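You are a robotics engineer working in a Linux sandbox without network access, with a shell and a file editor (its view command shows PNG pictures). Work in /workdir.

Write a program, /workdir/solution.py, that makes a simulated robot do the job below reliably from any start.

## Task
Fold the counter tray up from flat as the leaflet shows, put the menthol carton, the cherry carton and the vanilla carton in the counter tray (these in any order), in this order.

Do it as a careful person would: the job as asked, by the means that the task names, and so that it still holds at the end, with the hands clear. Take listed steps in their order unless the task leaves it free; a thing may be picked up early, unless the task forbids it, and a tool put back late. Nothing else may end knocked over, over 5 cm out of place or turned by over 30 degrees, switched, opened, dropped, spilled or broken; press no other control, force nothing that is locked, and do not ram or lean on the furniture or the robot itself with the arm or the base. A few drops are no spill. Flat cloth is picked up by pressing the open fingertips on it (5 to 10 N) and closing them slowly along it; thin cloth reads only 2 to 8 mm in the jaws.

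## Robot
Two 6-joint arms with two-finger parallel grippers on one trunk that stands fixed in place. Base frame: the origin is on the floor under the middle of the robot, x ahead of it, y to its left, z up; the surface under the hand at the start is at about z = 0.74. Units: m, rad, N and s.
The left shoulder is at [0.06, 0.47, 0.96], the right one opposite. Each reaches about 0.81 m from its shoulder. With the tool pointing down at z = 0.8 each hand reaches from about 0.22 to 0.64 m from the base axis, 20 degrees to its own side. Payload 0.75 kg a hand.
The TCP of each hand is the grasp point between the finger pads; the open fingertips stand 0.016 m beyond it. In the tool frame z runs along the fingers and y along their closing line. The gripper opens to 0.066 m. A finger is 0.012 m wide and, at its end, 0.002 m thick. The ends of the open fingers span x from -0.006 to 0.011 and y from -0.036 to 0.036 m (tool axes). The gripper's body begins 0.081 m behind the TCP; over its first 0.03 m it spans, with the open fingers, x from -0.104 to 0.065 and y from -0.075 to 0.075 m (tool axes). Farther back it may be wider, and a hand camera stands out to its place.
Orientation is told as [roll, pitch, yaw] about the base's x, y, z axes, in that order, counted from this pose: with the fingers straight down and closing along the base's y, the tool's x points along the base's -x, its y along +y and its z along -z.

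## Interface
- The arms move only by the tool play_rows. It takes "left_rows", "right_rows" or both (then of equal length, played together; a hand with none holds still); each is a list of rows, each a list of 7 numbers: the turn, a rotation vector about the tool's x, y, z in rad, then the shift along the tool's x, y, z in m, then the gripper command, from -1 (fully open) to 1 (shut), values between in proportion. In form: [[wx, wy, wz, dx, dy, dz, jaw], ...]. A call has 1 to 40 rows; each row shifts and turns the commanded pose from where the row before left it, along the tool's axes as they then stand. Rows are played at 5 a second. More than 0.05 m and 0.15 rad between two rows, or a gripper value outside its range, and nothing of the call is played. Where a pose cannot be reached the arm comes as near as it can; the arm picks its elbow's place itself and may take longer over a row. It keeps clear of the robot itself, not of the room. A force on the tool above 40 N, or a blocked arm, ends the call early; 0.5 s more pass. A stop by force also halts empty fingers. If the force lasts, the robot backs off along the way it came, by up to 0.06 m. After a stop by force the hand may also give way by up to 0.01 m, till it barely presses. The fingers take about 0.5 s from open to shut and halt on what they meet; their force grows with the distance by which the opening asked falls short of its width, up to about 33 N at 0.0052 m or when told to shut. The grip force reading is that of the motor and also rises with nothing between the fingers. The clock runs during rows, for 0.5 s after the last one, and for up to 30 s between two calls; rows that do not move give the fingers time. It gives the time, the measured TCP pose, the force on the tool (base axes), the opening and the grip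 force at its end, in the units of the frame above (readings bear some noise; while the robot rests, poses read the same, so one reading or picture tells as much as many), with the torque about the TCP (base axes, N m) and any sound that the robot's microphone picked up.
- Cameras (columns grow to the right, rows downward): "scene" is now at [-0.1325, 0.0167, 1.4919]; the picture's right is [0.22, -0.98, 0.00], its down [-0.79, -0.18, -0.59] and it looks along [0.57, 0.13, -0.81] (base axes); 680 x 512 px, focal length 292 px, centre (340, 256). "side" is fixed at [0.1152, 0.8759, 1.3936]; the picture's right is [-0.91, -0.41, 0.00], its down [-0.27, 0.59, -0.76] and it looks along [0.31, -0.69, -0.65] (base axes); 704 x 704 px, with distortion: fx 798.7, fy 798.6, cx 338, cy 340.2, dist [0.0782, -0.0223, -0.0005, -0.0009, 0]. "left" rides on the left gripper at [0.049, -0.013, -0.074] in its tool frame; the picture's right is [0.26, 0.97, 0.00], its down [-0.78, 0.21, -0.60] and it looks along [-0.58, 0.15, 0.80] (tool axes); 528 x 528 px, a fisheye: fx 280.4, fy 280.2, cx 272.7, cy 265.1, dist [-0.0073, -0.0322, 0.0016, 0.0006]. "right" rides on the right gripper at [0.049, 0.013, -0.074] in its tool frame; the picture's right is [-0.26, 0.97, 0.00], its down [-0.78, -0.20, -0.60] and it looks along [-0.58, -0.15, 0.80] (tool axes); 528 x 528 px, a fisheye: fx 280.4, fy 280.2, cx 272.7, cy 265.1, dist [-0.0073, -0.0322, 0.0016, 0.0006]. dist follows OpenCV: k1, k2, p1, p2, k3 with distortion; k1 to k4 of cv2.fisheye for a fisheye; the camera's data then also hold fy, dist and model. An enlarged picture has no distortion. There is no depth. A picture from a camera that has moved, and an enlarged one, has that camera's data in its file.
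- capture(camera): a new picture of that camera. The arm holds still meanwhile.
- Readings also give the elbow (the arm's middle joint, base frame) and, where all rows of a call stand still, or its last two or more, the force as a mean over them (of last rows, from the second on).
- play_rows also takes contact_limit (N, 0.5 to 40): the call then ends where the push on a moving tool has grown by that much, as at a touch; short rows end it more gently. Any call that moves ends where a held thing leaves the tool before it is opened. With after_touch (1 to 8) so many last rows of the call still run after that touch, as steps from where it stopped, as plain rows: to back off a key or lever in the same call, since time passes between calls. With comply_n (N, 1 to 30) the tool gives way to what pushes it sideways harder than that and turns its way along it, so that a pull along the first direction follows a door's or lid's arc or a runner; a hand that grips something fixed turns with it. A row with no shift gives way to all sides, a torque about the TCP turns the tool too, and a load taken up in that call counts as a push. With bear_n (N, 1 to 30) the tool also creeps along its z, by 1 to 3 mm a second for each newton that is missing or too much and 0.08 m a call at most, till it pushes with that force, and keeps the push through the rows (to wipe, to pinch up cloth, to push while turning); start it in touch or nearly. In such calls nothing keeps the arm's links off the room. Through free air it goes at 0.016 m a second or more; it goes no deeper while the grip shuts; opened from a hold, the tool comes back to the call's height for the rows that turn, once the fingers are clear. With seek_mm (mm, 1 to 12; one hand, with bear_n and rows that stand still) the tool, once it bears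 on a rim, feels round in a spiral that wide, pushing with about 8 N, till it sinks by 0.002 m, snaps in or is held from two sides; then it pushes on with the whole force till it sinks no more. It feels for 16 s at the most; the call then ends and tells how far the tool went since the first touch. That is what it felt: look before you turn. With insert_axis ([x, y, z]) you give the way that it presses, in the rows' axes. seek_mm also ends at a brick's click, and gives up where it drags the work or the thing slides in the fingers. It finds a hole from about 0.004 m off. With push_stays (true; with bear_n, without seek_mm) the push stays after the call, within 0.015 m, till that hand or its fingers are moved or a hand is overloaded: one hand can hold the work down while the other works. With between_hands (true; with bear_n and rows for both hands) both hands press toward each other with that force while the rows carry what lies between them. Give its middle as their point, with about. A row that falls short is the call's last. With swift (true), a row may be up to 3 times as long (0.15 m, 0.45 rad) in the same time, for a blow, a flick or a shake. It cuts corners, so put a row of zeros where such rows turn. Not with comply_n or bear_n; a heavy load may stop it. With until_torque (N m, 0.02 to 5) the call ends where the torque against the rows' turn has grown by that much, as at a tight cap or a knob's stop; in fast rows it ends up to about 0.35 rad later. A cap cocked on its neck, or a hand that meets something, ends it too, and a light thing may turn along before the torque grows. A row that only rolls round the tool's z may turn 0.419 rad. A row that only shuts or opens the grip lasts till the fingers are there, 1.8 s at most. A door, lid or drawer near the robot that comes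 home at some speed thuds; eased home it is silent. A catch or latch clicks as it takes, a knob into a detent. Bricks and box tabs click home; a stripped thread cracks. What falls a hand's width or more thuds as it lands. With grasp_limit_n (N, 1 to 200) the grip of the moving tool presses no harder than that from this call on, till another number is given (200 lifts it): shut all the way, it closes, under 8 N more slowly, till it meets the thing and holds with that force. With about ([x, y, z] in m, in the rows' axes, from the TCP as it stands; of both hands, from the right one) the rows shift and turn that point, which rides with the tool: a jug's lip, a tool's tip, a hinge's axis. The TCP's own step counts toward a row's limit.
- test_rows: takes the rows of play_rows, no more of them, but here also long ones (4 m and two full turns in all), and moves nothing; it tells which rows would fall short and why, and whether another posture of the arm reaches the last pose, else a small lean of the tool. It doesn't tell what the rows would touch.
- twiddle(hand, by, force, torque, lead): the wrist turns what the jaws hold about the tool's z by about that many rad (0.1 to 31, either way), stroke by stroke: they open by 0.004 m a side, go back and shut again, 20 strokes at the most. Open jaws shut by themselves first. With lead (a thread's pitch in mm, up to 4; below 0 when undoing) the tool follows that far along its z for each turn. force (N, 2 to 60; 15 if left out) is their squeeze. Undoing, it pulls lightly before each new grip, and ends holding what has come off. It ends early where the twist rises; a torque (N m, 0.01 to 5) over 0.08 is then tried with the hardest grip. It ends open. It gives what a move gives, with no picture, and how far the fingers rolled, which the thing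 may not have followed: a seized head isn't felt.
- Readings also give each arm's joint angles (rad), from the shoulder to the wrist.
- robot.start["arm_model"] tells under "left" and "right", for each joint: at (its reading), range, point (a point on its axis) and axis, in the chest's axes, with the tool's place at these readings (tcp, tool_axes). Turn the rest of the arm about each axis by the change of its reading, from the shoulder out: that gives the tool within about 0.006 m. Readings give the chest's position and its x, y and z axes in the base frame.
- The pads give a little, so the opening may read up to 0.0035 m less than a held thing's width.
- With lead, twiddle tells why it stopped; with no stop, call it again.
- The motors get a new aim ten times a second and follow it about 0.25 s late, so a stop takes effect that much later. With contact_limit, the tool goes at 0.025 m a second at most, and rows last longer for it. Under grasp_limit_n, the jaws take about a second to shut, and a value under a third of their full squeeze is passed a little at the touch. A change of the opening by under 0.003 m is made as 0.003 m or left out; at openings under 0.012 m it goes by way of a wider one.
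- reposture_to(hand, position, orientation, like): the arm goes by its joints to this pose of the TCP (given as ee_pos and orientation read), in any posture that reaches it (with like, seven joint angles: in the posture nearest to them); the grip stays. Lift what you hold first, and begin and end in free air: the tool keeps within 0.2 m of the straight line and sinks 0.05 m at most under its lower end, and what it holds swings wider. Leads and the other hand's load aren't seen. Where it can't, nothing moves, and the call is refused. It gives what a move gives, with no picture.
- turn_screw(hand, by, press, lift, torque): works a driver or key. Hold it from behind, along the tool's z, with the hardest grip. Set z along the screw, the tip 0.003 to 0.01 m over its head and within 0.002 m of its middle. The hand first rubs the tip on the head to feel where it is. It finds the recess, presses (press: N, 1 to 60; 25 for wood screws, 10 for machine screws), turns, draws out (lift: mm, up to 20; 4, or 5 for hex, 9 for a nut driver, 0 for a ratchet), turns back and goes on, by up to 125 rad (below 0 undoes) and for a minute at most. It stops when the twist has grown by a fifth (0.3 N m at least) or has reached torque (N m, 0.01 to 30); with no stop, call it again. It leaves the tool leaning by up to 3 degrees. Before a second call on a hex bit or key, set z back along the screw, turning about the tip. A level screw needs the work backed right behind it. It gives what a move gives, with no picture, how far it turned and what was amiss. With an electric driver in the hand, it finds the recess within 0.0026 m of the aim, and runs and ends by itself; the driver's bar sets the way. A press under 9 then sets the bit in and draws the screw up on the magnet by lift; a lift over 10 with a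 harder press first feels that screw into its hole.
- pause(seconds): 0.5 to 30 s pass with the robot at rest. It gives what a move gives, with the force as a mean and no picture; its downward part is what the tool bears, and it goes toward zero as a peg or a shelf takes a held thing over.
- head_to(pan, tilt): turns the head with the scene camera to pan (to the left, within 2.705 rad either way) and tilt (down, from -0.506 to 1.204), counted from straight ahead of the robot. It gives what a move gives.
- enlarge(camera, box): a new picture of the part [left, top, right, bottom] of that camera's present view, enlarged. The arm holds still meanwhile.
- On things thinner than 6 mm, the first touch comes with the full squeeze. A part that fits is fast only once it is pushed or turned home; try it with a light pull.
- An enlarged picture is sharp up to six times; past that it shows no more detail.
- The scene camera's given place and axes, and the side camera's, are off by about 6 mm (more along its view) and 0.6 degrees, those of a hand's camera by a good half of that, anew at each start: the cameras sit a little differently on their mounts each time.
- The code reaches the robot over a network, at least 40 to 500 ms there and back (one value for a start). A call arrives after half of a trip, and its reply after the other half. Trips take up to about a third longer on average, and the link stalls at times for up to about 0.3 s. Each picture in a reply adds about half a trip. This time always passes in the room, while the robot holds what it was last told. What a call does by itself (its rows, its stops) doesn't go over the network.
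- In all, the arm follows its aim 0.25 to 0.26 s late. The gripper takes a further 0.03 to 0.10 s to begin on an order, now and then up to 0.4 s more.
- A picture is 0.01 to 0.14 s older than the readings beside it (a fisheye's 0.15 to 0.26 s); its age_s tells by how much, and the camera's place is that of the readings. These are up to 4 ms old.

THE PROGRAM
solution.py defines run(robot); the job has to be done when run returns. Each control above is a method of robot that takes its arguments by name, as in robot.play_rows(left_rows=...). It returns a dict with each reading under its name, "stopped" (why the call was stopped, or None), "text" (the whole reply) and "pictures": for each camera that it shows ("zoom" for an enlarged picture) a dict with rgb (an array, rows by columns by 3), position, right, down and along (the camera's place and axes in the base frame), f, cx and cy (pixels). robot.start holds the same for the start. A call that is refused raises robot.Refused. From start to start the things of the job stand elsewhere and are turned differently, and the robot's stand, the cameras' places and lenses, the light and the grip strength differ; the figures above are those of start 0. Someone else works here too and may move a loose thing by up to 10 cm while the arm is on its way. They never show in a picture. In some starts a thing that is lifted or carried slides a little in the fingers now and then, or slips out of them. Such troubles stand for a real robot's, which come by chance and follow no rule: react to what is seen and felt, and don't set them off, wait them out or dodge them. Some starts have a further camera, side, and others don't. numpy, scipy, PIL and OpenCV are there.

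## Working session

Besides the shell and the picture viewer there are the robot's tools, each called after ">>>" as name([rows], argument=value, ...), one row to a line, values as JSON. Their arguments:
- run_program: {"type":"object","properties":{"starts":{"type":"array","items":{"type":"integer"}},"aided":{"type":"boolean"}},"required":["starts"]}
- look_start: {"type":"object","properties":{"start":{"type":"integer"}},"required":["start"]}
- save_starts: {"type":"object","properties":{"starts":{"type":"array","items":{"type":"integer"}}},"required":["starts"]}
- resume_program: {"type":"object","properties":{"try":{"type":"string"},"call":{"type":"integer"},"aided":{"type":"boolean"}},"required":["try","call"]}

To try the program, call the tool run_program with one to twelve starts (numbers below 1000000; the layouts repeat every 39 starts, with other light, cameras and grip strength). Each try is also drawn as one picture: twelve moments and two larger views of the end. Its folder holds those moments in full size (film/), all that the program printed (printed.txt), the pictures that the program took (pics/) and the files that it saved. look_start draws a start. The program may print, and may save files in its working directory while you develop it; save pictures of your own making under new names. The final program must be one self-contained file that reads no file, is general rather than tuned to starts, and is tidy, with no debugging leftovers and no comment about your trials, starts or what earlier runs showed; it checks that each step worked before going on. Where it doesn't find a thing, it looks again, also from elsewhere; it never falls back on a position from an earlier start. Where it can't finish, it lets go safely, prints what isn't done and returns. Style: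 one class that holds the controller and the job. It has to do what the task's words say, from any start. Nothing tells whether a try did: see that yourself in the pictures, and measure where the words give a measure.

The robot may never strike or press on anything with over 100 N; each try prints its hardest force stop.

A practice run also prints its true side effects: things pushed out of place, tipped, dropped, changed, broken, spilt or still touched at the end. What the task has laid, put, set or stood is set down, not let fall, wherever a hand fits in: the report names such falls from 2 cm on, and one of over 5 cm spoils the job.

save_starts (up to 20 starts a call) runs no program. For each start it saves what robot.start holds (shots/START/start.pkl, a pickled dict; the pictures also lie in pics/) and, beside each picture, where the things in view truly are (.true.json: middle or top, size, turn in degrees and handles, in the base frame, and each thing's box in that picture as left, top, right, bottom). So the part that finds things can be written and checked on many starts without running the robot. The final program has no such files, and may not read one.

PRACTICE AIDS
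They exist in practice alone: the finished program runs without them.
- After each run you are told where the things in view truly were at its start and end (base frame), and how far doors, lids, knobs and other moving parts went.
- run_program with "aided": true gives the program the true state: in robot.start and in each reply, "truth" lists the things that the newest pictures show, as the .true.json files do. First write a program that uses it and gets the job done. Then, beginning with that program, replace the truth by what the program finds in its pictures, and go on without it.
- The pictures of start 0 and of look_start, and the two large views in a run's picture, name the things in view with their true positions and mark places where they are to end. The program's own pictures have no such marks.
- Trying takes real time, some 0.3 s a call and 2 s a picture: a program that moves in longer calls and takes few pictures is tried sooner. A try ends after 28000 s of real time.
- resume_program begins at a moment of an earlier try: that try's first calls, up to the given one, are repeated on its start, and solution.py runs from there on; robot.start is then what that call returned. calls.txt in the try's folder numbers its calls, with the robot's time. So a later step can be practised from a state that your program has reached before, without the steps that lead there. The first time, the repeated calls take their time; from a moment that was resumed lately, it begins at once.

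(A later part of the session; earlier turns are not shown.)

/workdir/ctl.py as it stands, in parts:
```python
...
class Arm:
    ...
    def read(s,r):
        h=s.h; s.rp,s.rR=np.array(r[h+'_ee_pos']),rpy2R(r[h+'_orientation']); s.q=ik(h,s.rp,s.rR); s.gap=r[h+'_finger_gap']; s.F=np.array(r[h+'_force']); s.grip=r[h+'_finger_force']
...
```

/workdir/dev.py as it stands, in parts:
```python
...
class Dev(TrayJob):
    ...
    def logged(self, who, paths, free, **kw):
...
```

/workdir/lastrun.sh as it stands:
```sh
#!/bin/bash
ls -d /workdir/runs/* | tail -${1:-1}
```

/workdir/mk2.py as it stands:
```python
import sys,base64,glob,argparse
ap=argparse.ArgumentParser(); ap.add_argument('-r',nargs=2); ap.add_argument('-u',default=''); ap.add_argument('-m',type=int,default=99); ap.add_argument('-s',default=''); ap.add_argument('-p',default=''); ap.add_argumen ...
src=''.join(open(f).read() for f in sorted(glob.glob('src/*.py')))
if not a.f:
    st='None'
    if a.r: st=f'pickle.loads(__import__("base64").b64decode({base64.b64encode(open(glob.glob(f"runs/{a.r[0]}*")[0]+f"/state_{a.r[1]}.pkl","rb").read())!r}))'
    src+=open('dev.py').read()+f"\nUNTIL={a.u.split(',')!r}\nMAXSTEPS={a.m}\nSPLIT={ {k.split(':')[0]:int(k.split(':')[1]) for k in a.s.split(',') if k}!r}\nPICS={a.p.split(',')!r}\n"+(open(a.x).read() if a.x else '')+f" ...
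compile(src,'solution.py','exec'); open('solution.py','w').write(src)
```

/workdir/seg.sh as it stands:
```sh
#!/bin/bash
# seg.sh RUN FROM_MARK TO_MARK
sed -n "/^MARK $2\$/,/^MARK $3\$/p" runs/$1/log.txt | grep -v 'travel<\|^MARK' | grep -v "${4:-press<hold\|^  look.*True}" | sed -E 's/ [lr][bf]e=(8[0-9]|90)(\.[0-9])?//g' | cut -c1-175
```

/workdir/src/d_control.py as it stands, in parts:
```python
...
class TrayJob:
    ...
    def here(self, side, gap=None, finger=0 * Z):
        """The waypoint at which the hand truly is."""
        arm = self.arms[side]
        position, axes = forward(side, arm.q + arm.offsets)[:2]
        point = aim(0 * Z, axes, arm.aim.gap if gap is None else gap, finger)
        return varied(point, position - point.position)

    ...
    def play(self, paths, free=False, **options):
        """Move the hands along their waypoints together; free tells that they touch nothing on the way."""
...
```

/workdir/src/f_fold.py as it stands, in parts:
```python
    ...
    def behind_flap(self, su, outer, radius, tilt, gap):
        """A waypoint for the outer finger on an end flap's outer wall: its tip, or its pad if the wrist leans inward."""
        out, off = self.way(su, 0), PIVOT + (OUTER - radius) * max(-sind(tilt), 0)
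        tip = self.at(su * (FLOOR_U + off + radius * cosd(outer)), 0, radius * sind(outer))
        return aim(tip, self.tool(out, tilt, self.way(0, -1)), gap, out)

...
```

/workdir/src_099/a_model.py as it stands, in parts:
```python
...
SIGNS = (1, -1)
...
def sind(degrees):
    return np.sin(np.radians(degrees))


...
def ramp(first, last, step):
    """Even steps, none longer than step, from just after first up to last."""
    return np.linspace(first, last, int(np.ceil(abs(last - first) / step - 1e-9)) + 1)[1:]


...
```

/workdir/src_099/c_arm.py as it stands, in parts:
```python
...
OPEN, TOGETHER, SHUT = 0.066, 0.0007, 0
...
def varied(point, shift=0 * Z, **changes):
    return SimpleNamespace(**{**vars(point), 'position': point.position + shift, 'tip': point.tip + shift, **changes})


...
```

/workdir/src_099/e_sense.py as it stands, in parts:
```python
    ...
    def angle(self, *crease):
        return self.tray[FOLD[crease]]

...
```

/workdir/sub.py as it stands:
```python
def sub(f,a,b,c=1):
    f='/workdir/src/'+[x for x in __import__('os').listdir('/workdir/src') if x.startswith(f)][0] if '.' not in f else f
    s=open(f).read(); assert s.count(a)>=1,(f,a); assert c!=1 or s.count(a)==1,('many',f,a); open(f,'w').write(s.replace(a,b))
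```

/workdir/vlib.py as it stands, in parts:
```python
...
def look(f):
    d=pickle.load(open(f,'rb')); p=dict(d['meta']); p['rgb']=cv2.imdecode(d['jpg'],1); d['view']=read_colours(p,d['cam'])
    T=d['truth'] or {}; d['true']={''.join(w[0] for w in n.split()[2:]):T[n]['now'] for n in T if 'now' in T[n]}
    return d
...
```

```bash
cd /workdir && python3 - <<'E'
from sub import sub
sub('f_', "spots = [(0.142, 0)] * all(self.angle('outer', su) < 15 for su in SIGNS) + [(0.075, 0), (0.06, 0)]", "spots = [(0.142, 0)] * all(self.angle('outer', su) < 15 for su in SIGNS) + [(0.075, 0)]")
E
grep 'STEP\|: the' runs/101_start65/log.txt; ./seg.sh 095_start38 467 600 'press<hold' | cut -c1-190 | sed -E 's/ (bw|fw)=[0-9.]+//g' | head -90
```

```text
STEP 623 t=1150 real=3 ('put_in', 'vanilla')
STEP 641 t=1181 real=18 ('put_in', 'vanilla')
put_in: the vanilla carton is not held well
STEP 654 t=1206 real=27 ('put_in', 'vanilla')
STEP 673 t=1241 real=44 None
 LOOK 472 True (400.0,-16.0,87.5) row=88.8 rwt=91.2 riw=78.3 low=35.4 liw=3.2 | true (390,-13,88,t0) low=37 riw=88 row=90 rwt=91
STEP 472 t=980 real=593 ('roll_end', -1)
  look 474 True (400.1,-16.1,87.5)  | true (390,-13,88,t0)
  look 480 True (400.4,-16.5,87.4)  | true (390,-13,88,t0)
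  482 go<roll_end r@[-207,0,49] e[-1.5 -0.2 -0.8] F[-6,-2,2] g26 
  483 roll_end<attempt r@[-92,0,13] e[2.1 1.  2.8] F[6,9,-2] g60 (390,-13,88,t0) liw=57 low=90 lwt=100 riw=88 row=90 rwt=91
  484 pinch_home<roll_end r@[-124,0,19] e[-0.5  0.4  1. ] F[-5,-6,3] g33 (390,-13,88,t0) liw=60 low=89 lwt=98 riw=88 row=90 rwt=91
  485 pinch_home<roll_end r@[-117,0,19] e[ 0.7  0.6 -1.1] F[7,8,-5] g9 (390,-13,88,t0) liw=110 low=90 lwt=70 riw=88 row=90 rwt=91
  486 pinch_home<roll_end r@[-108,-1,12] e[1.5 1.3 3.9] F[-1,-2,-3] g24 l@[45,0,6] e[-0.3  0.6 -0.2] F[-3,-1,16] g0 (390,-13,88,t0) liw=109 low=90 lwt=69 riw=88 ro
  487 go<pinch_home r@[-101,-1,12] e[ 0.2 -0.9 -1.7] F[-6,-7,1] g24 (390,-13,88,t0) liw=109 low=90 lwt=69 riw=88 row=90 rwt=91
  488 lift<roll_end l@[45,0,88] e[ 2.2  2.5 -1.5] F[-2,1,-5] g0 r@[-101,-1,94] e[-0.6 -0.1 -1.7] F[0,-1,-5] g24 (390,-13,88,t0) liw=109 low=90 lwt=69 riw=88 row=90
 LOOK 493 True (400.2,-14.7,87.6) row=90.3 rwt=94.9 riw=79.5 low=88.9 lwt=90.1 liw=78.1 | true (390,-13,88,t0) liw=109 low=90 lwt=69 riw=88 row=90 
STEP 493 t=1030 real=620 ('seat_end', -1)
  look 495 True (400.2,-14.8,87.6)  | true (390,-13,88,t0)
  496 press<seat_end r@[-110,0,67] e[ 0.   0.9 -1.4] F[2,1,3] g20 
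  497 press<seat_end r@[-110,0,58] e[0.1 1.3 0.7] F[0,1,6] g20 (390,-13,88,t0) liw=109 low=90 lwt=70 riw=88 row=90 rwt=91
  498 press<seat_end r@[-109,0,59] e[ 0.1 -0.1 -0.2] F[4,5,19] g20 (390,-13,88,t0) liw=109 low=90 lwt=70 riw=88 row=90 rwt=91
  499 press<seat_end r@[-109,0,59] e[ 0.1 -0.1 -0.2] F[6,5,21] g20 (390,-13,88,t0) liw=108 low=90 lwt=70 riw=88 row=90 rwt=91
  500 lift<seat_end r@[-109,0,111] e[ 0.3  0.9 -1.9] F[1,0,-5] g20 (390,-13,88,t0) liw=109 low=90 lwt=70 riw=88 row=90 rwt=91
 LOOK 505 True (400.2,-14.8,87.6) row=90.2 rwt=95.6 riw=79.2 low=89.0 lwt=90.0 liw=78.0 | true (390,-13,88,t0) liw=109 low=90 lwt=70 riw=88 row=90 
STEP 505 t=1055 real=632 ('roll_end', -1)
  look 507 True (400.2,-15.2,87.6)  | true (390,-13,88,t0)
  look 512 True (400.3,-14.7,87.6)  | true (390,-12,88,t0)
  514 go<roll_end r@[-128,0,19] e[1.  2.1 1.2] F[1,2,5] g46 
  515 roll_end<attempt r@[-128,0,19] e[ 0.5  0.7 -1.8] F[2,2,2] g46 (390,-12,88,t0) liw=74 low=85 lwt=62 riw=88 row=90 rwt=91
  516 pinch_home<roll_end r@[-124,0,19] e[-1.8 -0.4 -8.1] F[8,11,-11] g35 (389,-13,87,t0) liw=130 low=88 lwt=14 riw=88 row=90 rwt=91
  517 pinch_home<roll_end r@[-117,0,19] e[ -6.9   2.  -12.7] F[8,15,-15] g19 (385,-16,87,t1) liw=134 low=91 lwt=29 riw=88 row=90 rwt=91
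  518 pinch_home<roll_end r@[-124,0,19] e[-2.9 -2.7 -6.9] F[-3,-2,-1] g33 (388,-14,88,t0) liw=121 low=89 lwt=34 riw=88 row=90 rwt=91
  519 pinch_home<roll_end r@[-117,0,19] e[-2.5 -1.3 -9.1] F[8,11,-11] g8 (388,-13,88,t0) liw=121 low=90 lwt=59 riw=88 row=90 rwt=91
  520 pinch_home<roll_end r@[-110,3,4] e[1.9 0.5 3.9] F[-1,-1,-4] g24 l@[41,-1,7] e[-2.5  0.6 -1.5] F[1,-3,19] g0 (388,-13,88,t0) liw=117 low=90 lwt=63 riw=88 row=
  521 go<pinch_home r@[-103,3,4] e[ 0.6 -1.8 -0.6] F[-6,-7,4] g24 (388,-13,88,t0) liw=112 low=90 lwt=63 riw=88 row=90 rwt=91
  522 lift<roll_end l@[41,-1,89] e[ 0.5 -1.7 -0.6] F[-1,0,-6] g0 r@[-103,3,86] e[-1.8 -1.1 -3.2] F[0,0,-5] g24 (385,-31,88,t19) liw=106 low=89 lwt=56 riw=88 row=90
 LOOK 527 True (395.0,-41.8,88.1) row=88.3 rwt=91.2 riw=78.3 low=50.8 lwt=82.5 liw=30.6 | true (385,-38,88,t0) liw=77 low=52 lwt=39 riw=88 row=90 r
STEP 527 t=1102 real=660 ('move_tray',)
  look 529 True (395.0,-41.9,88.1)  | true (385,-38,88,t0)
  530 go<grip_wall l@[30,64,22] e[ 1.3  0.3 -0.7] F[-6,7,3] g45 
  531 grip_wall<pull_tray l@[30,64,20] e[ 2.9 -1.8 -0. ] F[-5,8,2] g2 (389,-38,89,t3) liw=76 low=52 lwt=39 riw=88 row=90 rwt=91
  532 pull_tray<move_tray l@[70,66,20] e[ 2.9 -1.5  0.2] F[5,-7,-5] g2 (389,4,91,t3) liw=76 low=52 lwt=39 riw=88 row=90 rwt=91
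  533 release_wall<pull_tray l@[30,63,20] e[ 2.1 -1.2  1.4] F[0,-1,-5] g45 (387,5,91,t0) liw=76 low=52 lwt=39 riw=88 row=90 rwt=91
  534 lift<release_wall l@[30,63,102] e[2.9 1.3 0.4] F[-2,1,-5] g45 (387,5,91,t0) liw=76 low=52 lwt=39 riw=88 row=90 rwt=91
 LOOK 539 True (397.4,1.6,90.2) rbe=79.7 row=88.6 rwt=93.2 riw=78.9 low=50.8 lwt=78.6 liw=34.6 | true (387,5,91,t0) liw=76 low=52 lwt=39 riw=88 row
STEP 539 t=1130 real=672 ('roll_end', -1)
  look 541 True (397.6,1.8,90.2)  | true (387,5,91,t0)
  look 546 True (397.6,2.0,90.2)  | true (387,5,91,t0)
  548 go<roll_end r@[-149,0,30] e[-0.9 -1.6 -0.2] F[-5,-1,3] g42 
  549 roll_end<attempt r@[-117,0,44] e[ 0.9 -1.3  0.4] F[-6,-6,1] g42 (387,6,91,t0) liw=76 low=88 lwt=39 riw=88 row=90 rwt=91
  550 pinch_home<roll_end r@[-124,0,19] e[0.3 1.1 0.7] F[-6,-8,3] g34 (387,6,91,t0) liw=103 low=88 lwt=56 riw=88 row=90 rwt=91
  551 pinch_home<roll_end r@[-117,0,19] e[-1.   1.6 -1.3] F[6,8,-3] g9 (387,6,91,t0) liw=117 low=90 lwt=63 riw=88 row=90 rwt=91
  552 pinch_home<roll_end r@[-107,1,12] e[0.9 1.6 2.6] F[2,1,-5] g24 l@[44,-2,7] e[ 0.8  1.  -1.1] F[6,-7,21] g0 (387,6,91,t0) liw=114 low=90 lwt=64 riw=88 row=90 
  553 go<pinch_home r@[-100,1,12] e[-0.1  1.3  1.1] F[-6,-6,2] g24 (387,6,91,t0) liw=107 low=89 lwt=62 riw=88 row=90 rwt=91
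  554 lift<roll_end l@[44,-2,89] e[ 3.1 -0.5  0.4] F[-1,1,-6] g0 r@[-100,1,94] e[0.2 1.2 0.5] F[-1,0,-5] g24 (387,-12,91,t20) liw=102 low=88 lwt=56 riw=88 row=90 r
 LOOK 559 True (397.9,-24.9,90.2) rbe=78.7 row=88.7 rwt=91.1 riw=78.3 low=50.4 lwt=74.7 liw=40.5 | true (388,-21,91,t0) liw=77 low=52 lwt=39 riw=88
STEP 559 t=1181 real=698 ('roll_end', -1)
  look 561 True (397.8,-25.3,90.2)  | true (388,-21,91,t0)
  look 566 True (397.8,-25.2,90.2)  | true (388,-21,91,t0)
  568 go<roll_end r@[-149,0,30] e[-0.7 -1.2 -0.9] F[-5,-2,3] g42 
  569 roll_end<attempt r@[-117,0,44] e[ 1.  -1.4  0.2] F[-6,-6,2] g42 (388,-21,91,t0) liw=76 low=87 lwt=39 riw=88 row=90 rwt=91
  570 pinch_home<roll_end r@[-124,0,19] e[0.6 2.2 2.1] F[-6,-8,1] g34 (388,-21,91,t0) liw=102 low=88 lwt=55 riw=88 row=90 rwt=91
  571 pinch_home<roll_end r@[-117,0,19] e[-0.6  1.2 -2.1] F[5,6,-5] g9 (387,-21,90,t0) liw=119 low=90 lwt=60 riw=89 row=90 rwt=91
  572 pinch_home<roll_end r@[-107,1,11] e[1.  2.3 4.8] F[2,1,-3] g24 l@[42,-2,8] e[ 0.1 -0.  -1.5] F[-1,-2,18] g0 (387,-21,90,t0) liw=114 low=90 lwt=62 riw=89 row=
  573 go<pinch_home r@[-100,1,11] e[-0.1  1.7  1.2] F[-6,-6,3] g24 (387,-21,90,t0) liw=108 low=89 lwt=61 riw=89 row=90 rwt=91
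  574 lift<roll_end l@[42,-2,90] e[2.9 0.2 0.1] F[-1,1,-6] g0 r@[-100,1,93] e[ 0.2  2.3 -0.2] F[-1,0,-5] g24 (387,-38,90,t20) liw=102 low=88 lwt=57 riw=89 row=90 r
 LOOK 579 True (397.0,-52.2,89.7) rbe=78.2 lbe=91.9 row=88.0 rwt=91.1 riw=78.3 low=50.8 lwt=72.7 liw=42.8 | true (387,-48,90,t0) liw=77 low=52 lwt=
STEP 579 t=1233 real=728 ('move_tray',)
  look 581 True (396.8,-52.1,89.7)  | true (387,-48,90,t0)
  582 go<grip_wall l@[30,64,22] e[ 1.2  0.7 -0.9] F[-6,7,3] g45 
  583 grip_wall<pull_tray l@[30,64,20] e[ 2.4 -0.2 -1.5] F[-5,6,1] g2 (391,-48,90,t2) liw=76 low=52 lwt=39 riw=89 row=90 rwt=91
  584 pull_tray<move_tray l@[82,66,20] e[ 0.1 -1.  -0.9] F[5,-8,-4] g2 (386,3,90,t3) liw=76 low=52 lwt=39 riw=89 row=90 rwt=91
  585 release_wall<pull_tray l@[30,63,20] e[ 0.   0.3 -1.5] F[0,0,-5] g45 (385,4,90,t0) liw=76 low=52 lwt=39 riw=89 row=90 rwt=91
  586 lift<release_wall l@[30,63,102] e[ 0.6  0.3 -1.2] F[-1,2,-5] g45 (385,4,90,t0) liw=76 low=52 lwt=39 riw=89 row=90 rwt=91
 LOOK 591 True (395.3,0.2,89.9) rbe=77.9 lbe=92.1 row=88.5 rwt=93.7 riw=79.1 low=50.9 lwt=70.2 liw=44.9 | true (385,4,90,t0) liw=76 low=52 lwt=39 r
STEP 591 t=1261 real=740 ('roll_end', -1)
  look 593 True (395.4,0.1,89.9)  | true (385,4,90,t0)
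  look 598 True (395.5,0.5,89.9)  | true (385,4,90,t0)
  600 go<roll_end r@[-149,0,30] e[-0.3  0.3  0.1] F[-5,-3,5] g42 
  601 roll_end<attempt r@[-117,0,44] e[ 0.8 -2.1  0.1] F[-6,-7,0] g42 (385,4,90,t0) liw=76 low=86 lwt=39 riw=89 row=90 rwt=91
  602 pinch_home<roll_end r@[-124,0,19] e[0.4 1.5 2.2] F[-7,-8,3] g33 (385,4,90,t0) liw=103 low=88 lwt=55 riw=89 row=90 rwt=91
  603 pinch_home<roll_end r@[-117,0,19] e[-0.3  1.4 -2.4] F[6,9,-3] g8 (384,5,90,t0) liw=119 low=90 lwt=61 riw=89 row=90 rwt=91
  604 pinch_home<roll_end r@[-107,0,11] e[1.1 2.1 4.5] F[1,2,-4] g24 l@[43,1,6] e[-0.4  1.  -0.6] F[3,-4,21] g0 (384,5,90,t0) liw=115 low=90 lwt=63 riw=89 row=90 r
  605 go<pinch_home r@[-100,0,11] e[0.1 0.5 1. ] F[-4,-5,2] g24 (384,5,90,t0) liw=109 low=90 lwt=62 riw=89 row=90 rwt=91
  606 lift<roll_end l@[43,1,88] e[0.  0.1 0.4] F[-1,0,-6] g0 r@[-100,0,93] e[ 0.5  2.  -0.1] F[0,-1,-5] g24 (385,-12,90,t20) liw=102 low=88 lwt=56 riw=89 row=90 rw
 LOOK 611 True (393.8,-28.8,89.8) rbe=77.2 lbe=92.2 row=88.0 rwt=91.2 riw=78.4 low=50.9 lwt=82.4 liw=30.7 | true (384,-25,90,t0) liw=77 low=52 lwt=
STEP 611 t=1312 real=764 ('roll_end', -1)
  look 613 True (393.8,-28.8,89.8)  | true (384,-25,90,t0)
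  look 618 True (393.9,-28.8,89.8)  | true (384,-25,90,t0)
  620 go<roll_end r@[-149,0,30] e[ 1.2 -2.6 -0.3] F[-5,-3,5] g42 
  621 roll_end<attempt r@[-117,0,44] e[ 0.2 -1.6 -0.4] F[-6,-6,2] g42 (384,-25,90,t0) liw=76 low=87 lwt=39 riw=89 row=90 rwt=91
  622 pinch_home<roll_end r@[-124,0,19] e[-0.7  1.2  1.4] F[-5,-7,3] g33 (384,-25,90,t0) liw=103 low=88 lwt=56 riw=89 row=90 rwt=91
  623 pinch_home<roll_end r@[-117,0,19] e[-0.5  2.  -2.8] F[7,10,0] g8 (384,-24,90,t0) liw=119 low=90 lwt=60 riw=89 row=90 rwt=91
  624 pinch_home<roll_end r@[-107,1,10] e[1.6 2.5 3.8] F[3,4,-3] g24 l@[44,-1,7] e[ 0.5  2.  -1.3] F[-2,-1,14] g0 (384,-24,90,t0) liw=114 low=90 lwt=62 riw=89 row=
```

View /workdir/runs/101_start65/film.png

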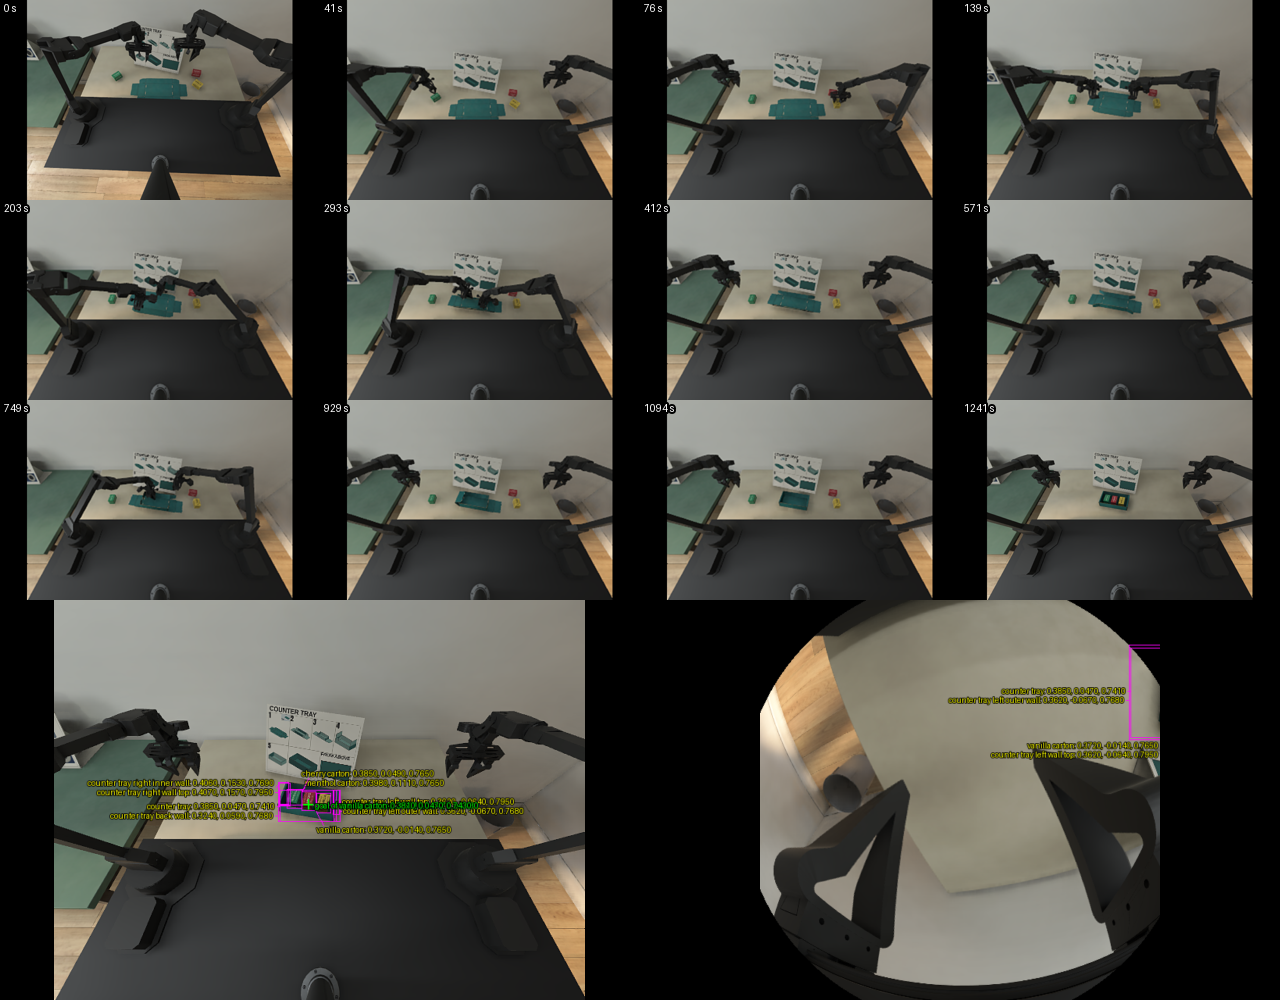

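```bash
cd /workdir && cat x1.py && python3 - <<'E'
from sub import sub
sub('f_', """        # A light grip keeps the wall upright while the fingers slide down it and draw the tabs into their slots.
        arm.goal, home = arm.q, self.here(side, SHUT)
        self.play({side: [home] * 3 + [varied(home, -0.005 * k * Z, force=-12 * k * Z) for k in (*ramp(0, 1, 0.2), 1, 1, 1)]},
                  grasp_limit_n=9)
""", """        # A light grip keeps the wall upright while the hand rocks back and so draws the tabs into their slots.
        back = [self.behind_flap(su, 90, 0.019, tilt, 0.0085 - 0.034 * sind(tilt)) for tilt in (0, 0, *ramp(0, -14, 2), -14)]
        self.play({side: [varied(point, gap=SHUT, force=-min(2 * k, 8) * Z) for k, point in enumerate(back)]}, grasp_limit_n=11)
""")
E
python3 mk2.py -r 095_start38 467 -m 1 -x x1.py
```

```text
def tab(self):
    T = self.truth; o = ''
    for s in ('left', 'right'):
        try: a, b, c = (T[f'counter tray {s} {n}']['now'] for n in ('outer wall', 'wall top', 'inner wall'))
        except KeyError: continue
        if a > 80 and not (abs(b - 90) < 4 and abs(c - 89) < 4):
            u = 115.9 + 53 * cosd(a) + 6.7 * cosd(a + b) + 53.4 * cosd(a + b + c); z = 1 + 53 * sind(a) + 6.7 * sind(a + b) + 53.4 * sind(a + b + c)
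            o += f' o{a:.1f} t{b:.1f} i{c:.1f} tab u{u:.2f} z{z:.2f}'
    return o
Dev.tru = tab
```

>>> resume_program(try="095_start38", call=467, aided=true)

```text
start 38: the program ran to its end; ended at 1035 s after 29 calls; force stops 0; side effects: none; picture: runs/102_start38/film.png
truly, at the start (base frame, m): counter tray middle [0.398, 0.028, 0.741], turned 63.0 degrees; menthol carton middle [0.47, 0.325, 0.762], turned 18.0 degrees; counter tray inside top [0.394, 0.03, 0.743], turned 63.0 degrees; cherry carton middle [0.606, -0.186, 0.762], turned -62.0 degrees; vanilla carton middle [0.343, -0.235, 0.762], turned -24.0 degrees; counter tray left wall top middle [0.321, -0.126, 0.741], turned to 0.0 degrees (shut 90.0, open 0.0); counter tray left outer wall middle [0.334, -0.099, 0.741], turned to 0.0 degrees (shut 90.0, open 0.0); counter tray left inner wall middle [0.308, -0.152, 0.741], turned to 0.0 degrees (shut 90.0, open 0.0); counter tray left front ear middle [0.413, -0.136, 0.741], turned to 0.0 degrees (shut 90.0, open 0.0); counter tray left back ear middle [0.258, -0.058, 0.741], turned to 0.0 degrees (shut 90.0, open 0.0); counter tray back wall middle [0.319, 0.068, 0.741], turned to 0.0 degrees (shut 90.0, open 0.0); counter tray right back ear middle [0.383, 0.192, 0.741], turned to 0.0 degrees (shut 90.0, open 0.0); counter tray front wall middle [0.477, -0.011, 0.741], turned to 0.0 degrees (shut 90.0, open 0.0); counter tray right outer wall middle [0.462, 0.156, 0.741], turned to 0.0 degrees (shut 90.0, open 0.0); counter tray right wall top middle [0.475, 0.182, 0.741], turned to 0.0 degrees (shut 90.0, open 0.0); counter tray right inner wall middle [0.488, 0.209, 0.741], turned to 0.0 degrees (shut 90.0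, open 0.0)
truly, at the end (base frame, m): counter tray middle [0.389, -0.011, 0.741], turned 88.0 degrees; menthol carton middle [0.44, 0.364, 0.762], turned -179.0 degrees; counter tray inside top [0.385, -0.01, 0.743], turned 88.0 degrees; cherry carton middle [0.606, -0.186, 0.762], turned -62.0 degrees; vanilla carton middle [0.363, -0.358, 0.762], turned -179.0 degrees; counter tray left wall top middle [0.385, -0.123, 0.795], turned to 79.8 degrees (shut 90.0, open 0.0); counter tray left outer wall middle [0.385, -0.127, 0.768], turned to 89.5 degrees (shut 90.0, open 0.0); counter tray left back ear middle [0.35, -0.122, 0.767], turned to 89.5 degrees (shut 90.0, open 0.0); counter tray left inner wall middle [0.385, -0.119, 0.77], turned to 99.3 degrees (shut 90.0, open 0.0); counter tray left front ear middle [0.419, -0.125, 0.767], turned to 89.5 degrees (shut 90.0, open 0.0); counter tray right wall top middle [0.394, 0.102, 0.794], turned to 90.6 degrees (shut 90.0, open 0.0); counter tray right outer wall middle [0.394, 0.105, 0.768], turned to 89.5 degrees (shut 90.0, open 0.0); counter tray right back ear middle [0.359, 0.103, 0.767], turned to 89.5 degrees (shut 90.0, open 0.0); counter tray right inner wall middle [0.394, 0.098, 0.768], turned to 88.6 degrees (shut 90.0, open 0.0)
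truly, parts that move: counter tray left wall top turns from 90 (shut) to 0 (open) degrees: 0 at the start, 0 to 99.6 on the way, 79.8 at the end; counter tray left outer wall turns from 90 (shut) to 0 (open) degrees: 0 at the start, 0 to 90.5 on the way, 89.5 at the end; counter tray left inner wall turns from 90 (shut) to 0 (open) degrees: 0 at the start, 0 to 110.5 on the way, 99.3 at the end; counter tray left front ear turns from 90 (shut) to 0 (open) degrees: 0 at the start, 0 to 90 on the way, 89.5 at the end; counter tray left back ear turns from 90 (shut) to 0 (open) degrees: 0 at the start, 0 to 90 on the way, 89.5 at the end; counter tray back wall turns from 90 (shut) to 0 (open) degrees: 0 at the start, 0 to 89.2 on the way, 89.2 at the end; counter tray right back ear turns from 90 (shut) to 0 (open) degrees: 0 at the start, 0 to 89.5 on the way, 89.5 at the end; counter tray front wall turns from 90 (shut) to 0 (open) degrees: 0 at the start, 0 to 89.2 on the way, 89.2 at the end
```

```bash
cd /workdir && cat rl.sh; grep -v 'press<\|travel<' runs/$(./lastrun.sh 2>/dev/null | xargs basename)/log.txt 2>/dev/null | head -0; grep -v 'press<\|travel<' runs/102*/log.txt | sed -E 's/ (bw|fw|[lr][bf]e)=[0-9.]+//g' | cut -c1-200
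```

```text
#!/bin/bash
# rl.sh RUN : roll lines only
awk '/STEP.*roll_end/{p=1} /^MARK/{p=0} p' runs/$1/log.txt | grep 'STEP\|pinch_home<\|push_home<\|roll_end<att\|stopped in\|heard\|^roll_end\|lift<' | sed -E 's/ [lr][bf]e=[0-9.]+//g; s/pinch_home<roll_end/PH/; s/ [lr]@\[-?4[0-9],.*g0//; s/ real=[0-9]+//; s/ [lr]iw=(8[6-9]|9[01]) [lr]ow=(89|90) [lr]wt=(8[89]|9[0-3])//' | cut -c1-170
MARK 467
 LOOK 472 True (400.1,-16.1,87.5) row=88.8 rwt=91.2 riw=78.3 low=35.3 liw=3.6 | true 
STEP 472 t=980 real=6 ('roll_end', -1)
  look 474 True (400.0,-16.1,87.5)  | true 
  look 479 True (400.2,-16.0,87.4)  | true 
  481 go<roll_end r@[-207,0,48] e[ 0.7 -0.1  1.1] F[-5,-2,4] g26 
  482 roll_end<attempt r@[-92,0,13] e[1.3 1.  3.3] F[6,8,-2] g61  o90.4 t99.6 i56.3 tab u87.47 z3.94
  483 pinch_home<roll_end r@[-124,0,19] e[0.2 2.  1. ] F[-6,-6,3] g34  o88.8 t98.1 i57.9 tab u87.62 z4.87
   >> stopped in row 5 (right hand): the held thing left the tool; the commanded pose is now the measured one
  487 go_on<logged l@[42,-1,7] e[-0.5  1.  -1.4] F[-4,3,12] g0 r@[-117,0,19] e[-3.4  3.  -3.8] F[8,10,-1] g8  o90.0 t69.6 i110.5 tab u109.71 z2.94
  487 pinch_home<roll_end r@[-117,0,19] e[-3.4  3.  -3.8] F[8,10,-1] g8  o90.0 t69.6 i110.5 tab u109.71 z2.94
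   >> heard: click, click
  488 pinch_home<roll_end r@[-125,0,19] e[-3.5  4.1 -1.8] F[-7,-6,2] g14  o90.5 t79.7 i100.7 tab u109.67 z1.74
  489 roll_end<attempt r@[-125,0,19] e[-0.6  2.2  0. ] F[-1,-1,-5] g66  o89.5 t79.8 i99.3 tab u108.47 z1.86
  490 lift<roll_end r@[-125,0,101] e[-0.5  1.4 -0.3] F[1,0,-4] g66  o89.5 t79.8 i99.3 tab u108.47 z1.86
  491 lift<roll_end l@[42,-1,89] e[-1.1 -0.4 -0.1] F[-2,2,-4] g0  o89.5 t79.8 i99.3 tab u108.47 z1.86
MARK 491
 LOOK 496 True (399.4,-14.3,87.2) row=88.7 rwt=91.2 riw=78.4 low=90.4 lwt=90.8 liw=78.0 | true  o89.5 t79.8 i99.3 tab u108.47 z1.86
STEP 496 t=1033 real=35 ('seat_end', -1)
```

```bash
cd /workdir; cat > x2.py <<'E'
exec(open('x1.py').read()) if False else None
E
cat x1.py > x2.py; cat >> x2.py <<'E'
_play = Dev.play
def play2(self, paths, free=False, **kw):
    if kw.get('grasp_limit_n', 200) < 100 and len(next(iter(paths.values()))) > 8:
        for k in range(0, len(next(iter(paths.values()))), 2): self.logged('rock', {s: p[k:k + 2] for s, p in paths.items()}, free, **kw)
    else: _play(self, paths, free, **kw)
Dev.play = play2
E
python3 mk2.py -r 095_start38 534 -m 1 -x x2.py
```

```text
(no output)
```

>>> resume_program(try="095_start38", call=534, aided=true)

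```text
start 38: the program ran to its end; ended at 1188 s after 30 calls; force stops 0; side effects: none; picture: runs/103_start38/film.png
truly, at the start (base frame, m): counter tray middle [0.398, 0.028, 0.741], turned 63.0 degrees; menthol carton middle [0.47, 0.325, 0.762], turned 18.0 degrees; counter tray inside top [0.394, 0.03, 0.743], turned 63.0 degrees; cherry carton middle [0.606, -0.186, 0.762], turned -62.0 degrees; vanilla carton middle [0.343, -0.235, 0.762], turned -24.0 degrees; counter tray left wall top middle [0.321, -0.126, 0.741], turned to 0.0 degrees (shut 90.0, open 0.0); counter tray left outer wall middle [0.334, -0.099, 0.741], turned to 0.0 degrees (shut 90.0, open 0.0); counter tray left inner wall middle [0.308, -0.152, 0.741], turned to 0.0 degrees (shut 90.0, open 0.0); counter tray left front ear middle [0.413, -0.136, 0.741], turned to 0.0 degrees (shut 90.0, open 0.0); counter tray left back ear middle [0.258, -0.058, 0.741], turned to 0.0 degrees (shut 90.0, open 0.0); counter tray back wall middle [0.319, 0.068, 0.741], turned to 0.0 degrees (shut 90.0, open 0.0); counter tray right back ear middle [0.383, 0.192, 0.741], turned to 0.0 degrees (shut 90.0, open 0.0); counter tray front wall middle [0.477, -0.011, 0.741], turned to 0.0 degrees (shut 90.0, open 0.0); counter tray right outer wall middle [0.462, 0.156, 0.741], turned to 0.0 degrees (shut 90.0, open 0.0); counter tray right wall top middle [0.475, 0.182, 0.741], turned to 0.0 degrees (shut 90.0, open 0.0); counter tray right inner wall middle [0.488, 0.209, 0.741], turned to 0.0 degrees (shut 90.0, open 0.0)
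truly, at the end (base frame, m): counter tray middle [0.386, 0.006, 0.741], turned 90.0 degrees; menthol carton middle [0.44, 0.364, 0.762], turned -179.0 degrees; counter tray inside top [0.382, 0.006, 0.743], turned 90.0 degrees; cherry carton middle [0.606, -0.186, 0.762], turned -62.0 degrees; vanilla carton middle [0.363, -0.358, 0.762], turned -179.0 degrees; counter tray left wall top middle [0.386, -0.143, 0.787], turned to 39.6 degrees (shut 90.0, open 0.0); counter tray left inner wall middle [0.386, -0.117, 0.795], turned to 76.4 degrees (shut 90.0, open 0.0); counter tray left outer wall middle [0.386, -0.127, 0.763], turned to 52.0 degrees (shut 90.0, open 0.0); counter tray right wall top middle [0.386, 0.118, 0.794], turned to 90.7 degrees (shut 90.0, open 0.0); counter tray left back ear middle [0.351, -0.108, 0.767], turned to 86.5 degrees (shut 90.0, open 0.0); counter tray right outer wall middle [0.386, 0.122, 0.768], turned to 89.5 degrees (shut 90.0, open 0.0); counter tray right back ear middle [0.351, 0.118, 0.767], turned to 89.5 degrees (shut 90.0, open 0.0); counter tray left front ear middle [0.421, -0.108, 0.767], turned to 87.3 degrees (shut 90.0, open 0.0); counter tray right inner wall middle [0.386, 0.114, 0.768], turned to 88.5 degrees (shut 90.0, open 0.0)
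truly, parts that move: counter tray left wall top turns from 90 (shut) to 0 (open) degrees: 0 at the start, 0 to 99.5 on the way, 39.6 at the end; counter tray left outer wall turns from 90 (shut) to 0 (open) degrees: 0 at the start, 0 to 90.6 on the way, 52 at the end; counter tray left inner wall turns from 90 (shut) to 0 (open) degrees: 0 at the start, 0 to 134.1 on the way, 76.4 at the end; counter tray left front ear turns from 90 (shut) to 0 (open) degrees: 0 at the start, 0 to 90.1 on the way, 87.3 at the end; counter tray left back ear turns from 90 (shut) to 0 (open) degrees: 0 at the start, 0 to 90.2 on the way, 86.5 at the end; counter tray back wall turns from 90 (shut) to 0 (open) degrees: 0 at the start, 0 to 89.3 on the way, 89.2 at the end; counter tray right back ear turns from 90 (shut) to 0 (open) degrees: 0 at the start, 0 to 89.5 on the way, 89.5 at the end; counter tray front wall turns from 90 (shut) to 0 (open) degrees: 0 at the start, 0 to 88.6 on the way, 88.6 at the end
```

```bash
cd /workdir && cat > ll.sh <<'E'
#!/bin/bash
grep -v 'press<\|travel<\|^  look.*True' $(ls -d runs/[0-9]* | tail -1)/log.txt | sed -E 's/ (bw|fw|[lr][bf]e)=[0-9.]+//g' | cut -c1-190
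E
chmod +x ll.sh; ./ll.sh
```

```text
MARK 534
  535 play2<travel l@[460,35,220] e[ 0.2  0.6 -0. ] F[-7,0,-2] g66 r@[-460,35,220] e[-0.4 -1.   0.2] F[-2,0,0] g66 
 LOOK 539 True (397.4,1.7,90.2) row=88.6 rwt=93.3 riw=78.9 low=50.7 lwt=78.5 liw=34.7 | true 
STEP 539 t=1130 real=5 ('roll_end', -1)
  540 play2<travel l@[45,0,75] e[-0.  -1.5  1.3] F[2,-2,3] g0 
  542 play2<press l@[45,0,14] e[ 0.5  2.  -1.6] F[-1,1,3] g0 
  543 play2<press l@[45,0,5] e[4.3 0.6 2.1] F[-6,6,3] g0 
  544 play2<press l@[46,-4,7] e[ 0.4  0.6 -1.3] F[1,-3,9] g0 
  545 play2<press l@[46,-4,7] e[ 0.4  0.7 -1.3] F[-2,1,17] g0 
  547 play2<travel r@[-207,0,70] e[-2.1 -2.2 -0.7] F[0,-1,3] g42 
  548 play2<go r@[-149,0,30] e[ 0.1 -1.9  0.7] F[-5,-3,4] g42 
  549 play2<roll_end r@[-117,0,44] e[ 0.5 -0.5 -0.4] F[-7,-8,1] g42  o88.5 t39.2 i76.4 tab u64.44 z37.48
  550 play2<pinch_home r@[-124,0,19] e[-0.1  2.1  1. ] F[-6,-8,2] g34  o88.0 t55.4 i102.1 tab u90.23 z9.37
  551 play2<pinch_home r@[-117,0,19] e[-1.2  1.2 -2.4] F[6,7,-10] g9  o90.4 t61.0 i118.6 tab u109.65 z3.81
  552 rock r@[-117,0,19] e[-3.   0.4 -2.3] F[-2,-4,0] g9  o90.4 t61.0 i118.6 tab u109.65 z3.81
  553 rock r@[-119,0,19] e[-2.8  1.3 -2. ] F[-7,-8,2] g9  o90.4 t61.2 i118.4 tab u109.64 z3.79
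  554 rock r@[-122,0,19] e[-2.9  2.  -1.6] F[-7,-5,3] g10  o90.5 t61.6 i118.0 tab u109.61 z3.73
  555 rock r@[-124,0,19] e[-2.7  2.  -1.3] F[-6,-7,4] g12  o90.5 t62.4 i117.3 tab u109.66 z3.65
  556 rock r@[-125,0,19] e[-2.6  2.  -1.1] F[-9,-9,5] g14  o90.5 t62.7 i116.9 tab u109.55 z3.62
  557 play2<roll_end r@[-125,0,19] e[-0.2  2.3  1.5] F[4,5,-5] g66 
  558 play2<lift r@[-125,0,101] e[-0.   2.1  1.3] F[1,0,-4] g66 
  559 play2<lift l@[45,-5,89] e[ 1.  -2.5  1.5] F[-1,1,-4] g0 
MARK 559
  560 play2<travel l@[458,36,220] e[0.7 1.6 2.6] F[-1,-1,-6] g66 r@[-462,39,220] e[-2.1  1.5 -0.8] F[7,1,-1] g66 
 LOOK 564 True (395.8,2.0,89.6) row=88.8 rwt=91.1 riw=78.3 low=50.8 lwt=74.0 liw=40.7 | true 
STEP 564 t=1187 real=35 ('roll_end', -1)
```

```bash
cd /workdir && python3 - <<'E'
from sub import sub
sub('f_', """        if outer > 80 and bend > 135:
            path = [varied(self.behind_flap(su, 90, 0.019, -12, 0.046), 0.004 * out)]
        elif bend > 65:
            # A flap that has sprung back is hooked, so each finger takes one of its two walls.
            path = [self.behind_flap(su, a, 0.044, min(110 - a, 55), 0.042) for a in ramp(outer - 14, 90, 6)]
""", """        if bend > 65:
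            # A flap that was rolled before is hooked and may yet spring back, so each finger takes one of its two walls.
            path = [self.behind_flap(su, a, 0.044, min(110 - a, 55), 0.042) for a in ramp(min(outer, 35) - 14, 90, 6)]
""")
E
python3 mk2.py -r 095_start38 500 -m 2 -x x1.py
```

```text
(no output)
```

>>> resume_program(try="095_start38", call=500, aided=true)

```text
start 38: the program ran to its end; ended at 1129 s after 38 calls; force stops 0; side effects: none; picture: runs/104_start38/film.png
truly, at the start (base frame, m): counter tray middle [0.398, 0.028, 0.741], turned 63.0 degrees; menthol carton middle [0.47, 0.325, 0.762], turned 18.0 degrees; counter tray inside top [0.394, 0.03, 0.743], turned 63.0 degrees; cherry carton middle [0.606, -0.186, 0.762], turned -62.0 degrees; vanilla carton middle [0.343, -0.235, 0.762], turned -24.0 degrees; counter tray left wall top middle [0.321, -0.126, 0.741], turned to 0.0 degrees (shut 90.0, open 0.0); counter tray left outer wall middle [0.334, -0.099, 0.741], turned to 0.0 degrees (shut 90.0, open 0.0); counter tray left inner wall middle [0.308, -0.152, 0.741], turned to 0.0 degrees (shut 90.0, open 0.0); counter tray left front ear middle [0.413, -0.136, 0.741], turned to 0.0 degrees (shut 90.0, open 0.0); counter tray left back ear middle [0.258, -0.058, 0.741], turned to 0.0 degrees (shut 90.0, open 0.0); counter tray back wall middle [0.319, 0.068, 0.741], turned to 0.0 degrees (shut 90.0, open 0.0); counter tray right back ear middle [0.383, 0.192, 0.741], turned to 0.0 degrees (shut 90.0, open 0.0); counter tray front wall middle [0.477, -0.011, 0.741], turned to 0.0 degrees (shut 90.0, open 0.0); counter tray right outer wall middle [0.462, 0.156, 0.741], turned to 0.0 degrees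 (shut 90.0, open 0.0); counter tray right wall top middle [0.475, 0.182, 0.741], turned to 0.0 degrees (shut 90.0, open 0.0); counter tray right inner wall middle [0.488, 0.209, 0.741], turned to 0.0 degrees (shut 90.0, open 0.0)
truly, at the end (base frame, m): counter tray middle [0.39, -0.014, 0.741], turned 88.0 degrees; menthol carton middle [0.44, 0.364, 0.762], turned -179.0 degrees; counter tray inside top [0.386, -0.014, 0.743], turned 88.0 degrees; cherry carton middle [0.606, -0.186, 0.762], turned -62.0 degrees; vanilla carton middle [0.363, -0.358, 0.762], turned -179.0 degrees; counter tray left wall top middle [0.385, -0.127, 0.794], turned to 91.6 degrees (shut 90.0, open 0.0); counter tray left outer wall middle [0.385, -0.13, 0.768], turned to 89.5 degrees (shut 90.0, open 0.0); counter tray left back ear middle [0.351, -0.125, 0.767], turned to 89.5 degrees (shut 90.0, open 0.0); counter tray left inner wall middle [0.385, -0.123, 0.768], turned to 87.7 degrees (shut 90.0, open 0.0); counter tray left front ear middle [0.42, -0.128, 0.767], turned to 89.5 degrees (shut 90.0, open 0.0); counter tray right wall top middle [0.394, 0.098, 0.794], turned to 90.7 degrees (shut 90.0, open 0.0); counter tray right outer wall middle [0.394, 0.102, 0.768], turned to 89.5 degrees (shut 90.0, open 0.0); counter tray right back ear middle [0.359, 0.1, 0.767], turned to 89.5 degrees (shut 90.0, open 0.0); counter tray right inner wall middle [0.394, 0.095, 0.768], turned to 88.6 degrees (shut 90.0, open 0.0)
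truly, parts that move: counter tray left wall top turns from 90 (shut) to 0 (open) degrees: 0 at the start, 0 to 99.5 on the way, 91.6 at the end; counter tray left outer wall turns from 90 (shut) to 0 (open) degrees: 0 at the start, 0 to 90.5 on the way, 89.5 at the end; counter tray left inner wall turns from 90 (shut) to 0 (open) degrees: 0 at the start, 0 to 110.5 on the way, 87.7 at the end; counter tray left front ear turns from 90 (shut) to 0 (open) degrees: 0 at the start, 0 to 90 on the way, 89.5 at the end; counter tray left back ear turns from 90 (shut) to 0 (open) degrees: 0 at the start, 0 to 90 on the way, 89.5 at the end; counter tray back wall turns from 90 (shut) to 0 (open) degrees: 0 at the start, 0 to 89.4 on the way, 89.4 at the end; counter tray right back ear turns from 90 (shut) to 0 (open) degrees: 0 at the start, 0 to 89.5 on the way, 89.5 at the end; counter tray front wall turns from 90 (shut) to 0 (open) degrees: 0 at the start, 0 to 89.3 on the way, 89.3 at the end
```

```bash
cd /workdir && ./ll.sh
```

```text
MARK 500
 LOOK 505 True (400.2,-15.4,87.6) row=89.6 rwt=95.8 riw=79.4 low=89.6 lwt=89.9 liw=78.0 | true  o89.8 t69.7 i108.8 tab u108.23 z2.97
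STEP 505 t=1055 real=5 ('roll_end', -1)
  514 go<roll_end r@[-156,0,20] e[0.6 1.5 0.8] F[-4,-2,4] g42 
  515 roll_end<attempt r@[-117,0,44] e[ 1.  -1.1  0.4] F[-6,-7,2] g42  o89.8 t69.5 i108.8 tab u108.05 z3.00
  516 pinch_home<roll_end r@[-124,0,19] e[ 1.6 -0.1  1.4] F[-6,-8,3] g32  o88.0 t74.0 i84.9 tab u90.43 z6.92
  517 pinch_home<roll_end r@[-117,0,19] e[ 1.9  0.1 -1. ] F[10,9,-3] g8  o90.0 t69.5 i110.5 tab u109.62 z2.95
   >> heard: click, click
  518 pinch_home<roll_end r@[-125,0,19] e[0.8 1.6 0.1] F[-6,-8,4] g13  o90.5 t79.8 i100.6 tab u109.67 z1.73
  519 roll_end<attempt r@[-125,0,19] e[0.8 1.2 0.2] F[2,2,-5] g66  o89.6 t79.7 i99.4 tab u108.47 z1.86
  520 lift<roll_end r@[-125,0,101] e[0.5 0.5 0.9] F[-1,-1,-5] g66  o89.6 t79.7 i99.4 tab u108.47 z1.86
  521 lift<roll_end l@[45,-1,88] e[-0.1  0.5 -1.2] F[-2,2,-5] g0  o89.6 t79.7 i99.4 tab u108.47 z1.86
MARK 521
 LOOK 526 True (400.0,-14.7,87.4) row=90.4 rwt=96.7 riw=79.2 low=88.6 lwt=90.3 liw=78.1 | true  o89.6 t79.7 i99.4 tab u108.47 z1.86
STEP 526 t=1103 real=28 ('seat_end', -1)
  533 lift<seat_end r@[-111,-1,110] e[ 0.1 -1.4 -0.2] F[0,0,-5] g20 
MARK 533
 LOOK 538 True (399.6,-17.3,87.4) row=89.2 rwt=97.4 riw=78.8 low=89.7 lwt=91.4 liw=78.2 | true 
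STEP 538 t=1128 real=38 ('put_in', 'menthol')
```

```bash
cd /workdir; grep -h '^[a-z_]*: ' runs/0[89][05-8]_*/log.txt runs/10*/log.txt | cut -c1-70 | sed -E 's/row [0-9]+/row N/; s/(menthol|cherry|vanilla)/X/' | sort | uniq -c | sort -rn; grep -B12 -A8 'not held well' runs/101*/log.txt | cut -c1-150 | sed -E 's/ (bw|fw|[lr][bf]e|[lr]ow|[lr]wt|[lr]iw)=[0-9.]+//g'; grep -l 'held thing left\|not held well' runs/0[89][05-8]_*/log.txt | xargs grep -c 'put_.*: the move was stopped\|not held well' | grep -v ':0'
```

```text
     18 roll_end: the inner wall has not gone home
     12 survey: the tray was not found
     12 put_in: the X carton is not where it was
      7 roll_end: the move was stopped (stopped in row N (left hand): the for
      7 raise_near_wall: the move was stopped (out of reach)
      6 scoop_wall: the move was stopped (stopped in row N (right hand): the f
      6 move_tray: the fingers found nothing to press on
      4 roll_end: the move was stopped (stopped in row N (right hand): the fo
      3 put_in: the X carton is not held well
      3 put_aside: the X carton is not held well
      1 scoop_wall: the move was stopped (stopped in row N (left hand): the f
      1 roll_end: the move was stopped (stopped in row N (right hand): the for
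      1 roll_end: the move was stopped (stopped in row N (left hand): the forc
      1 put_in: the X carton cannot be moved
      1 put_aside: the X carton is not where it was
  632 go<move_carton l@[0,0,95] e[-0.6 -0.5  1.1] F[1,-1,3] g43 
  633 go<move_carton l@[0,0,40] e[1.1 0.8 0.9] F[1,-1,2] g43 
  634 go<move_carton l@[0,0,26] e[1.6 0.1 2.9] F[-2,0,7] g43 (385,47,78,t0)
  635 let_go<move_carton l@[0,0,26] e[1.7 0.1 0. ] F[0,-1,2] g51 (385,47,78,t0) ro
  636 lift<let_go l@[0,0,98] e[ 2.4 -0.3  1.7] F[0,0,-4] g51 (385,47,78,t0)
MARK 636
 LOOK 641 True (392.3,54.0,78.7) | true (385
  cartons m(410,119,167) c(399,58,168) v(368,-298,0) unseen [] stand [ 49.  -12.8  59.4  27.2] bench [390.  60.  78.]
STEP 641 t=1181 real=18 ('put_in', 'vanilla')
  645 go<move_carton r@[-351,-45,65] e[-0.4 -1.4 -0.2] F[1,1,3] g66 
  646 go<move_carton r@[-351,-45,25] e[-0.8  0.9 -0. ] F[2,2,4] g66 
  647 move_carton<put_in r@[-351,-45,25] e[-1.1  0.1 -1.4] F[0,0,1] g0 (385,47,78,t0) riw
put_in: the vanilla carton is not held well
  648 let_go<recover r@[-351,-45,25] e[-1.6 -0.2 -1.9] F[-3,-2,1] g8 (385,47,78,t0)
  649 lift<let_go r@[-351,-45,97] e[ 0.2  0.7 -0.6] F[-2,-1,-6] g8 (385,47,78,t0) 
MARK 649
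 LOOK 654 True (392.3,54.0,78.7) | true (385
  cartons m(410,119,166) c(399,58,168) v(402,-364,3) unseen [] stand [ 49.  -12.8  59.4  27.2] bench [390.  60.  78.]
STEP 654 t=1206 real=27 ('put_in', 'vanilla')
  658 go<move_carton r@[-410,-91,65] e[-1.9 -1.  -0.2] F[2,1,4] g66 
  659 go<move_carton r@[-410,-91,25] e[ 0.  -0.3  0.3] F[1,0,2] g66 
runs/080_start0/log.txt:1
runs/080_start13/log.txt:1
runs/080_start17/log.txt:1
runs/080_start32/log.txt:1
runs/088_start27/log.txt:1
```

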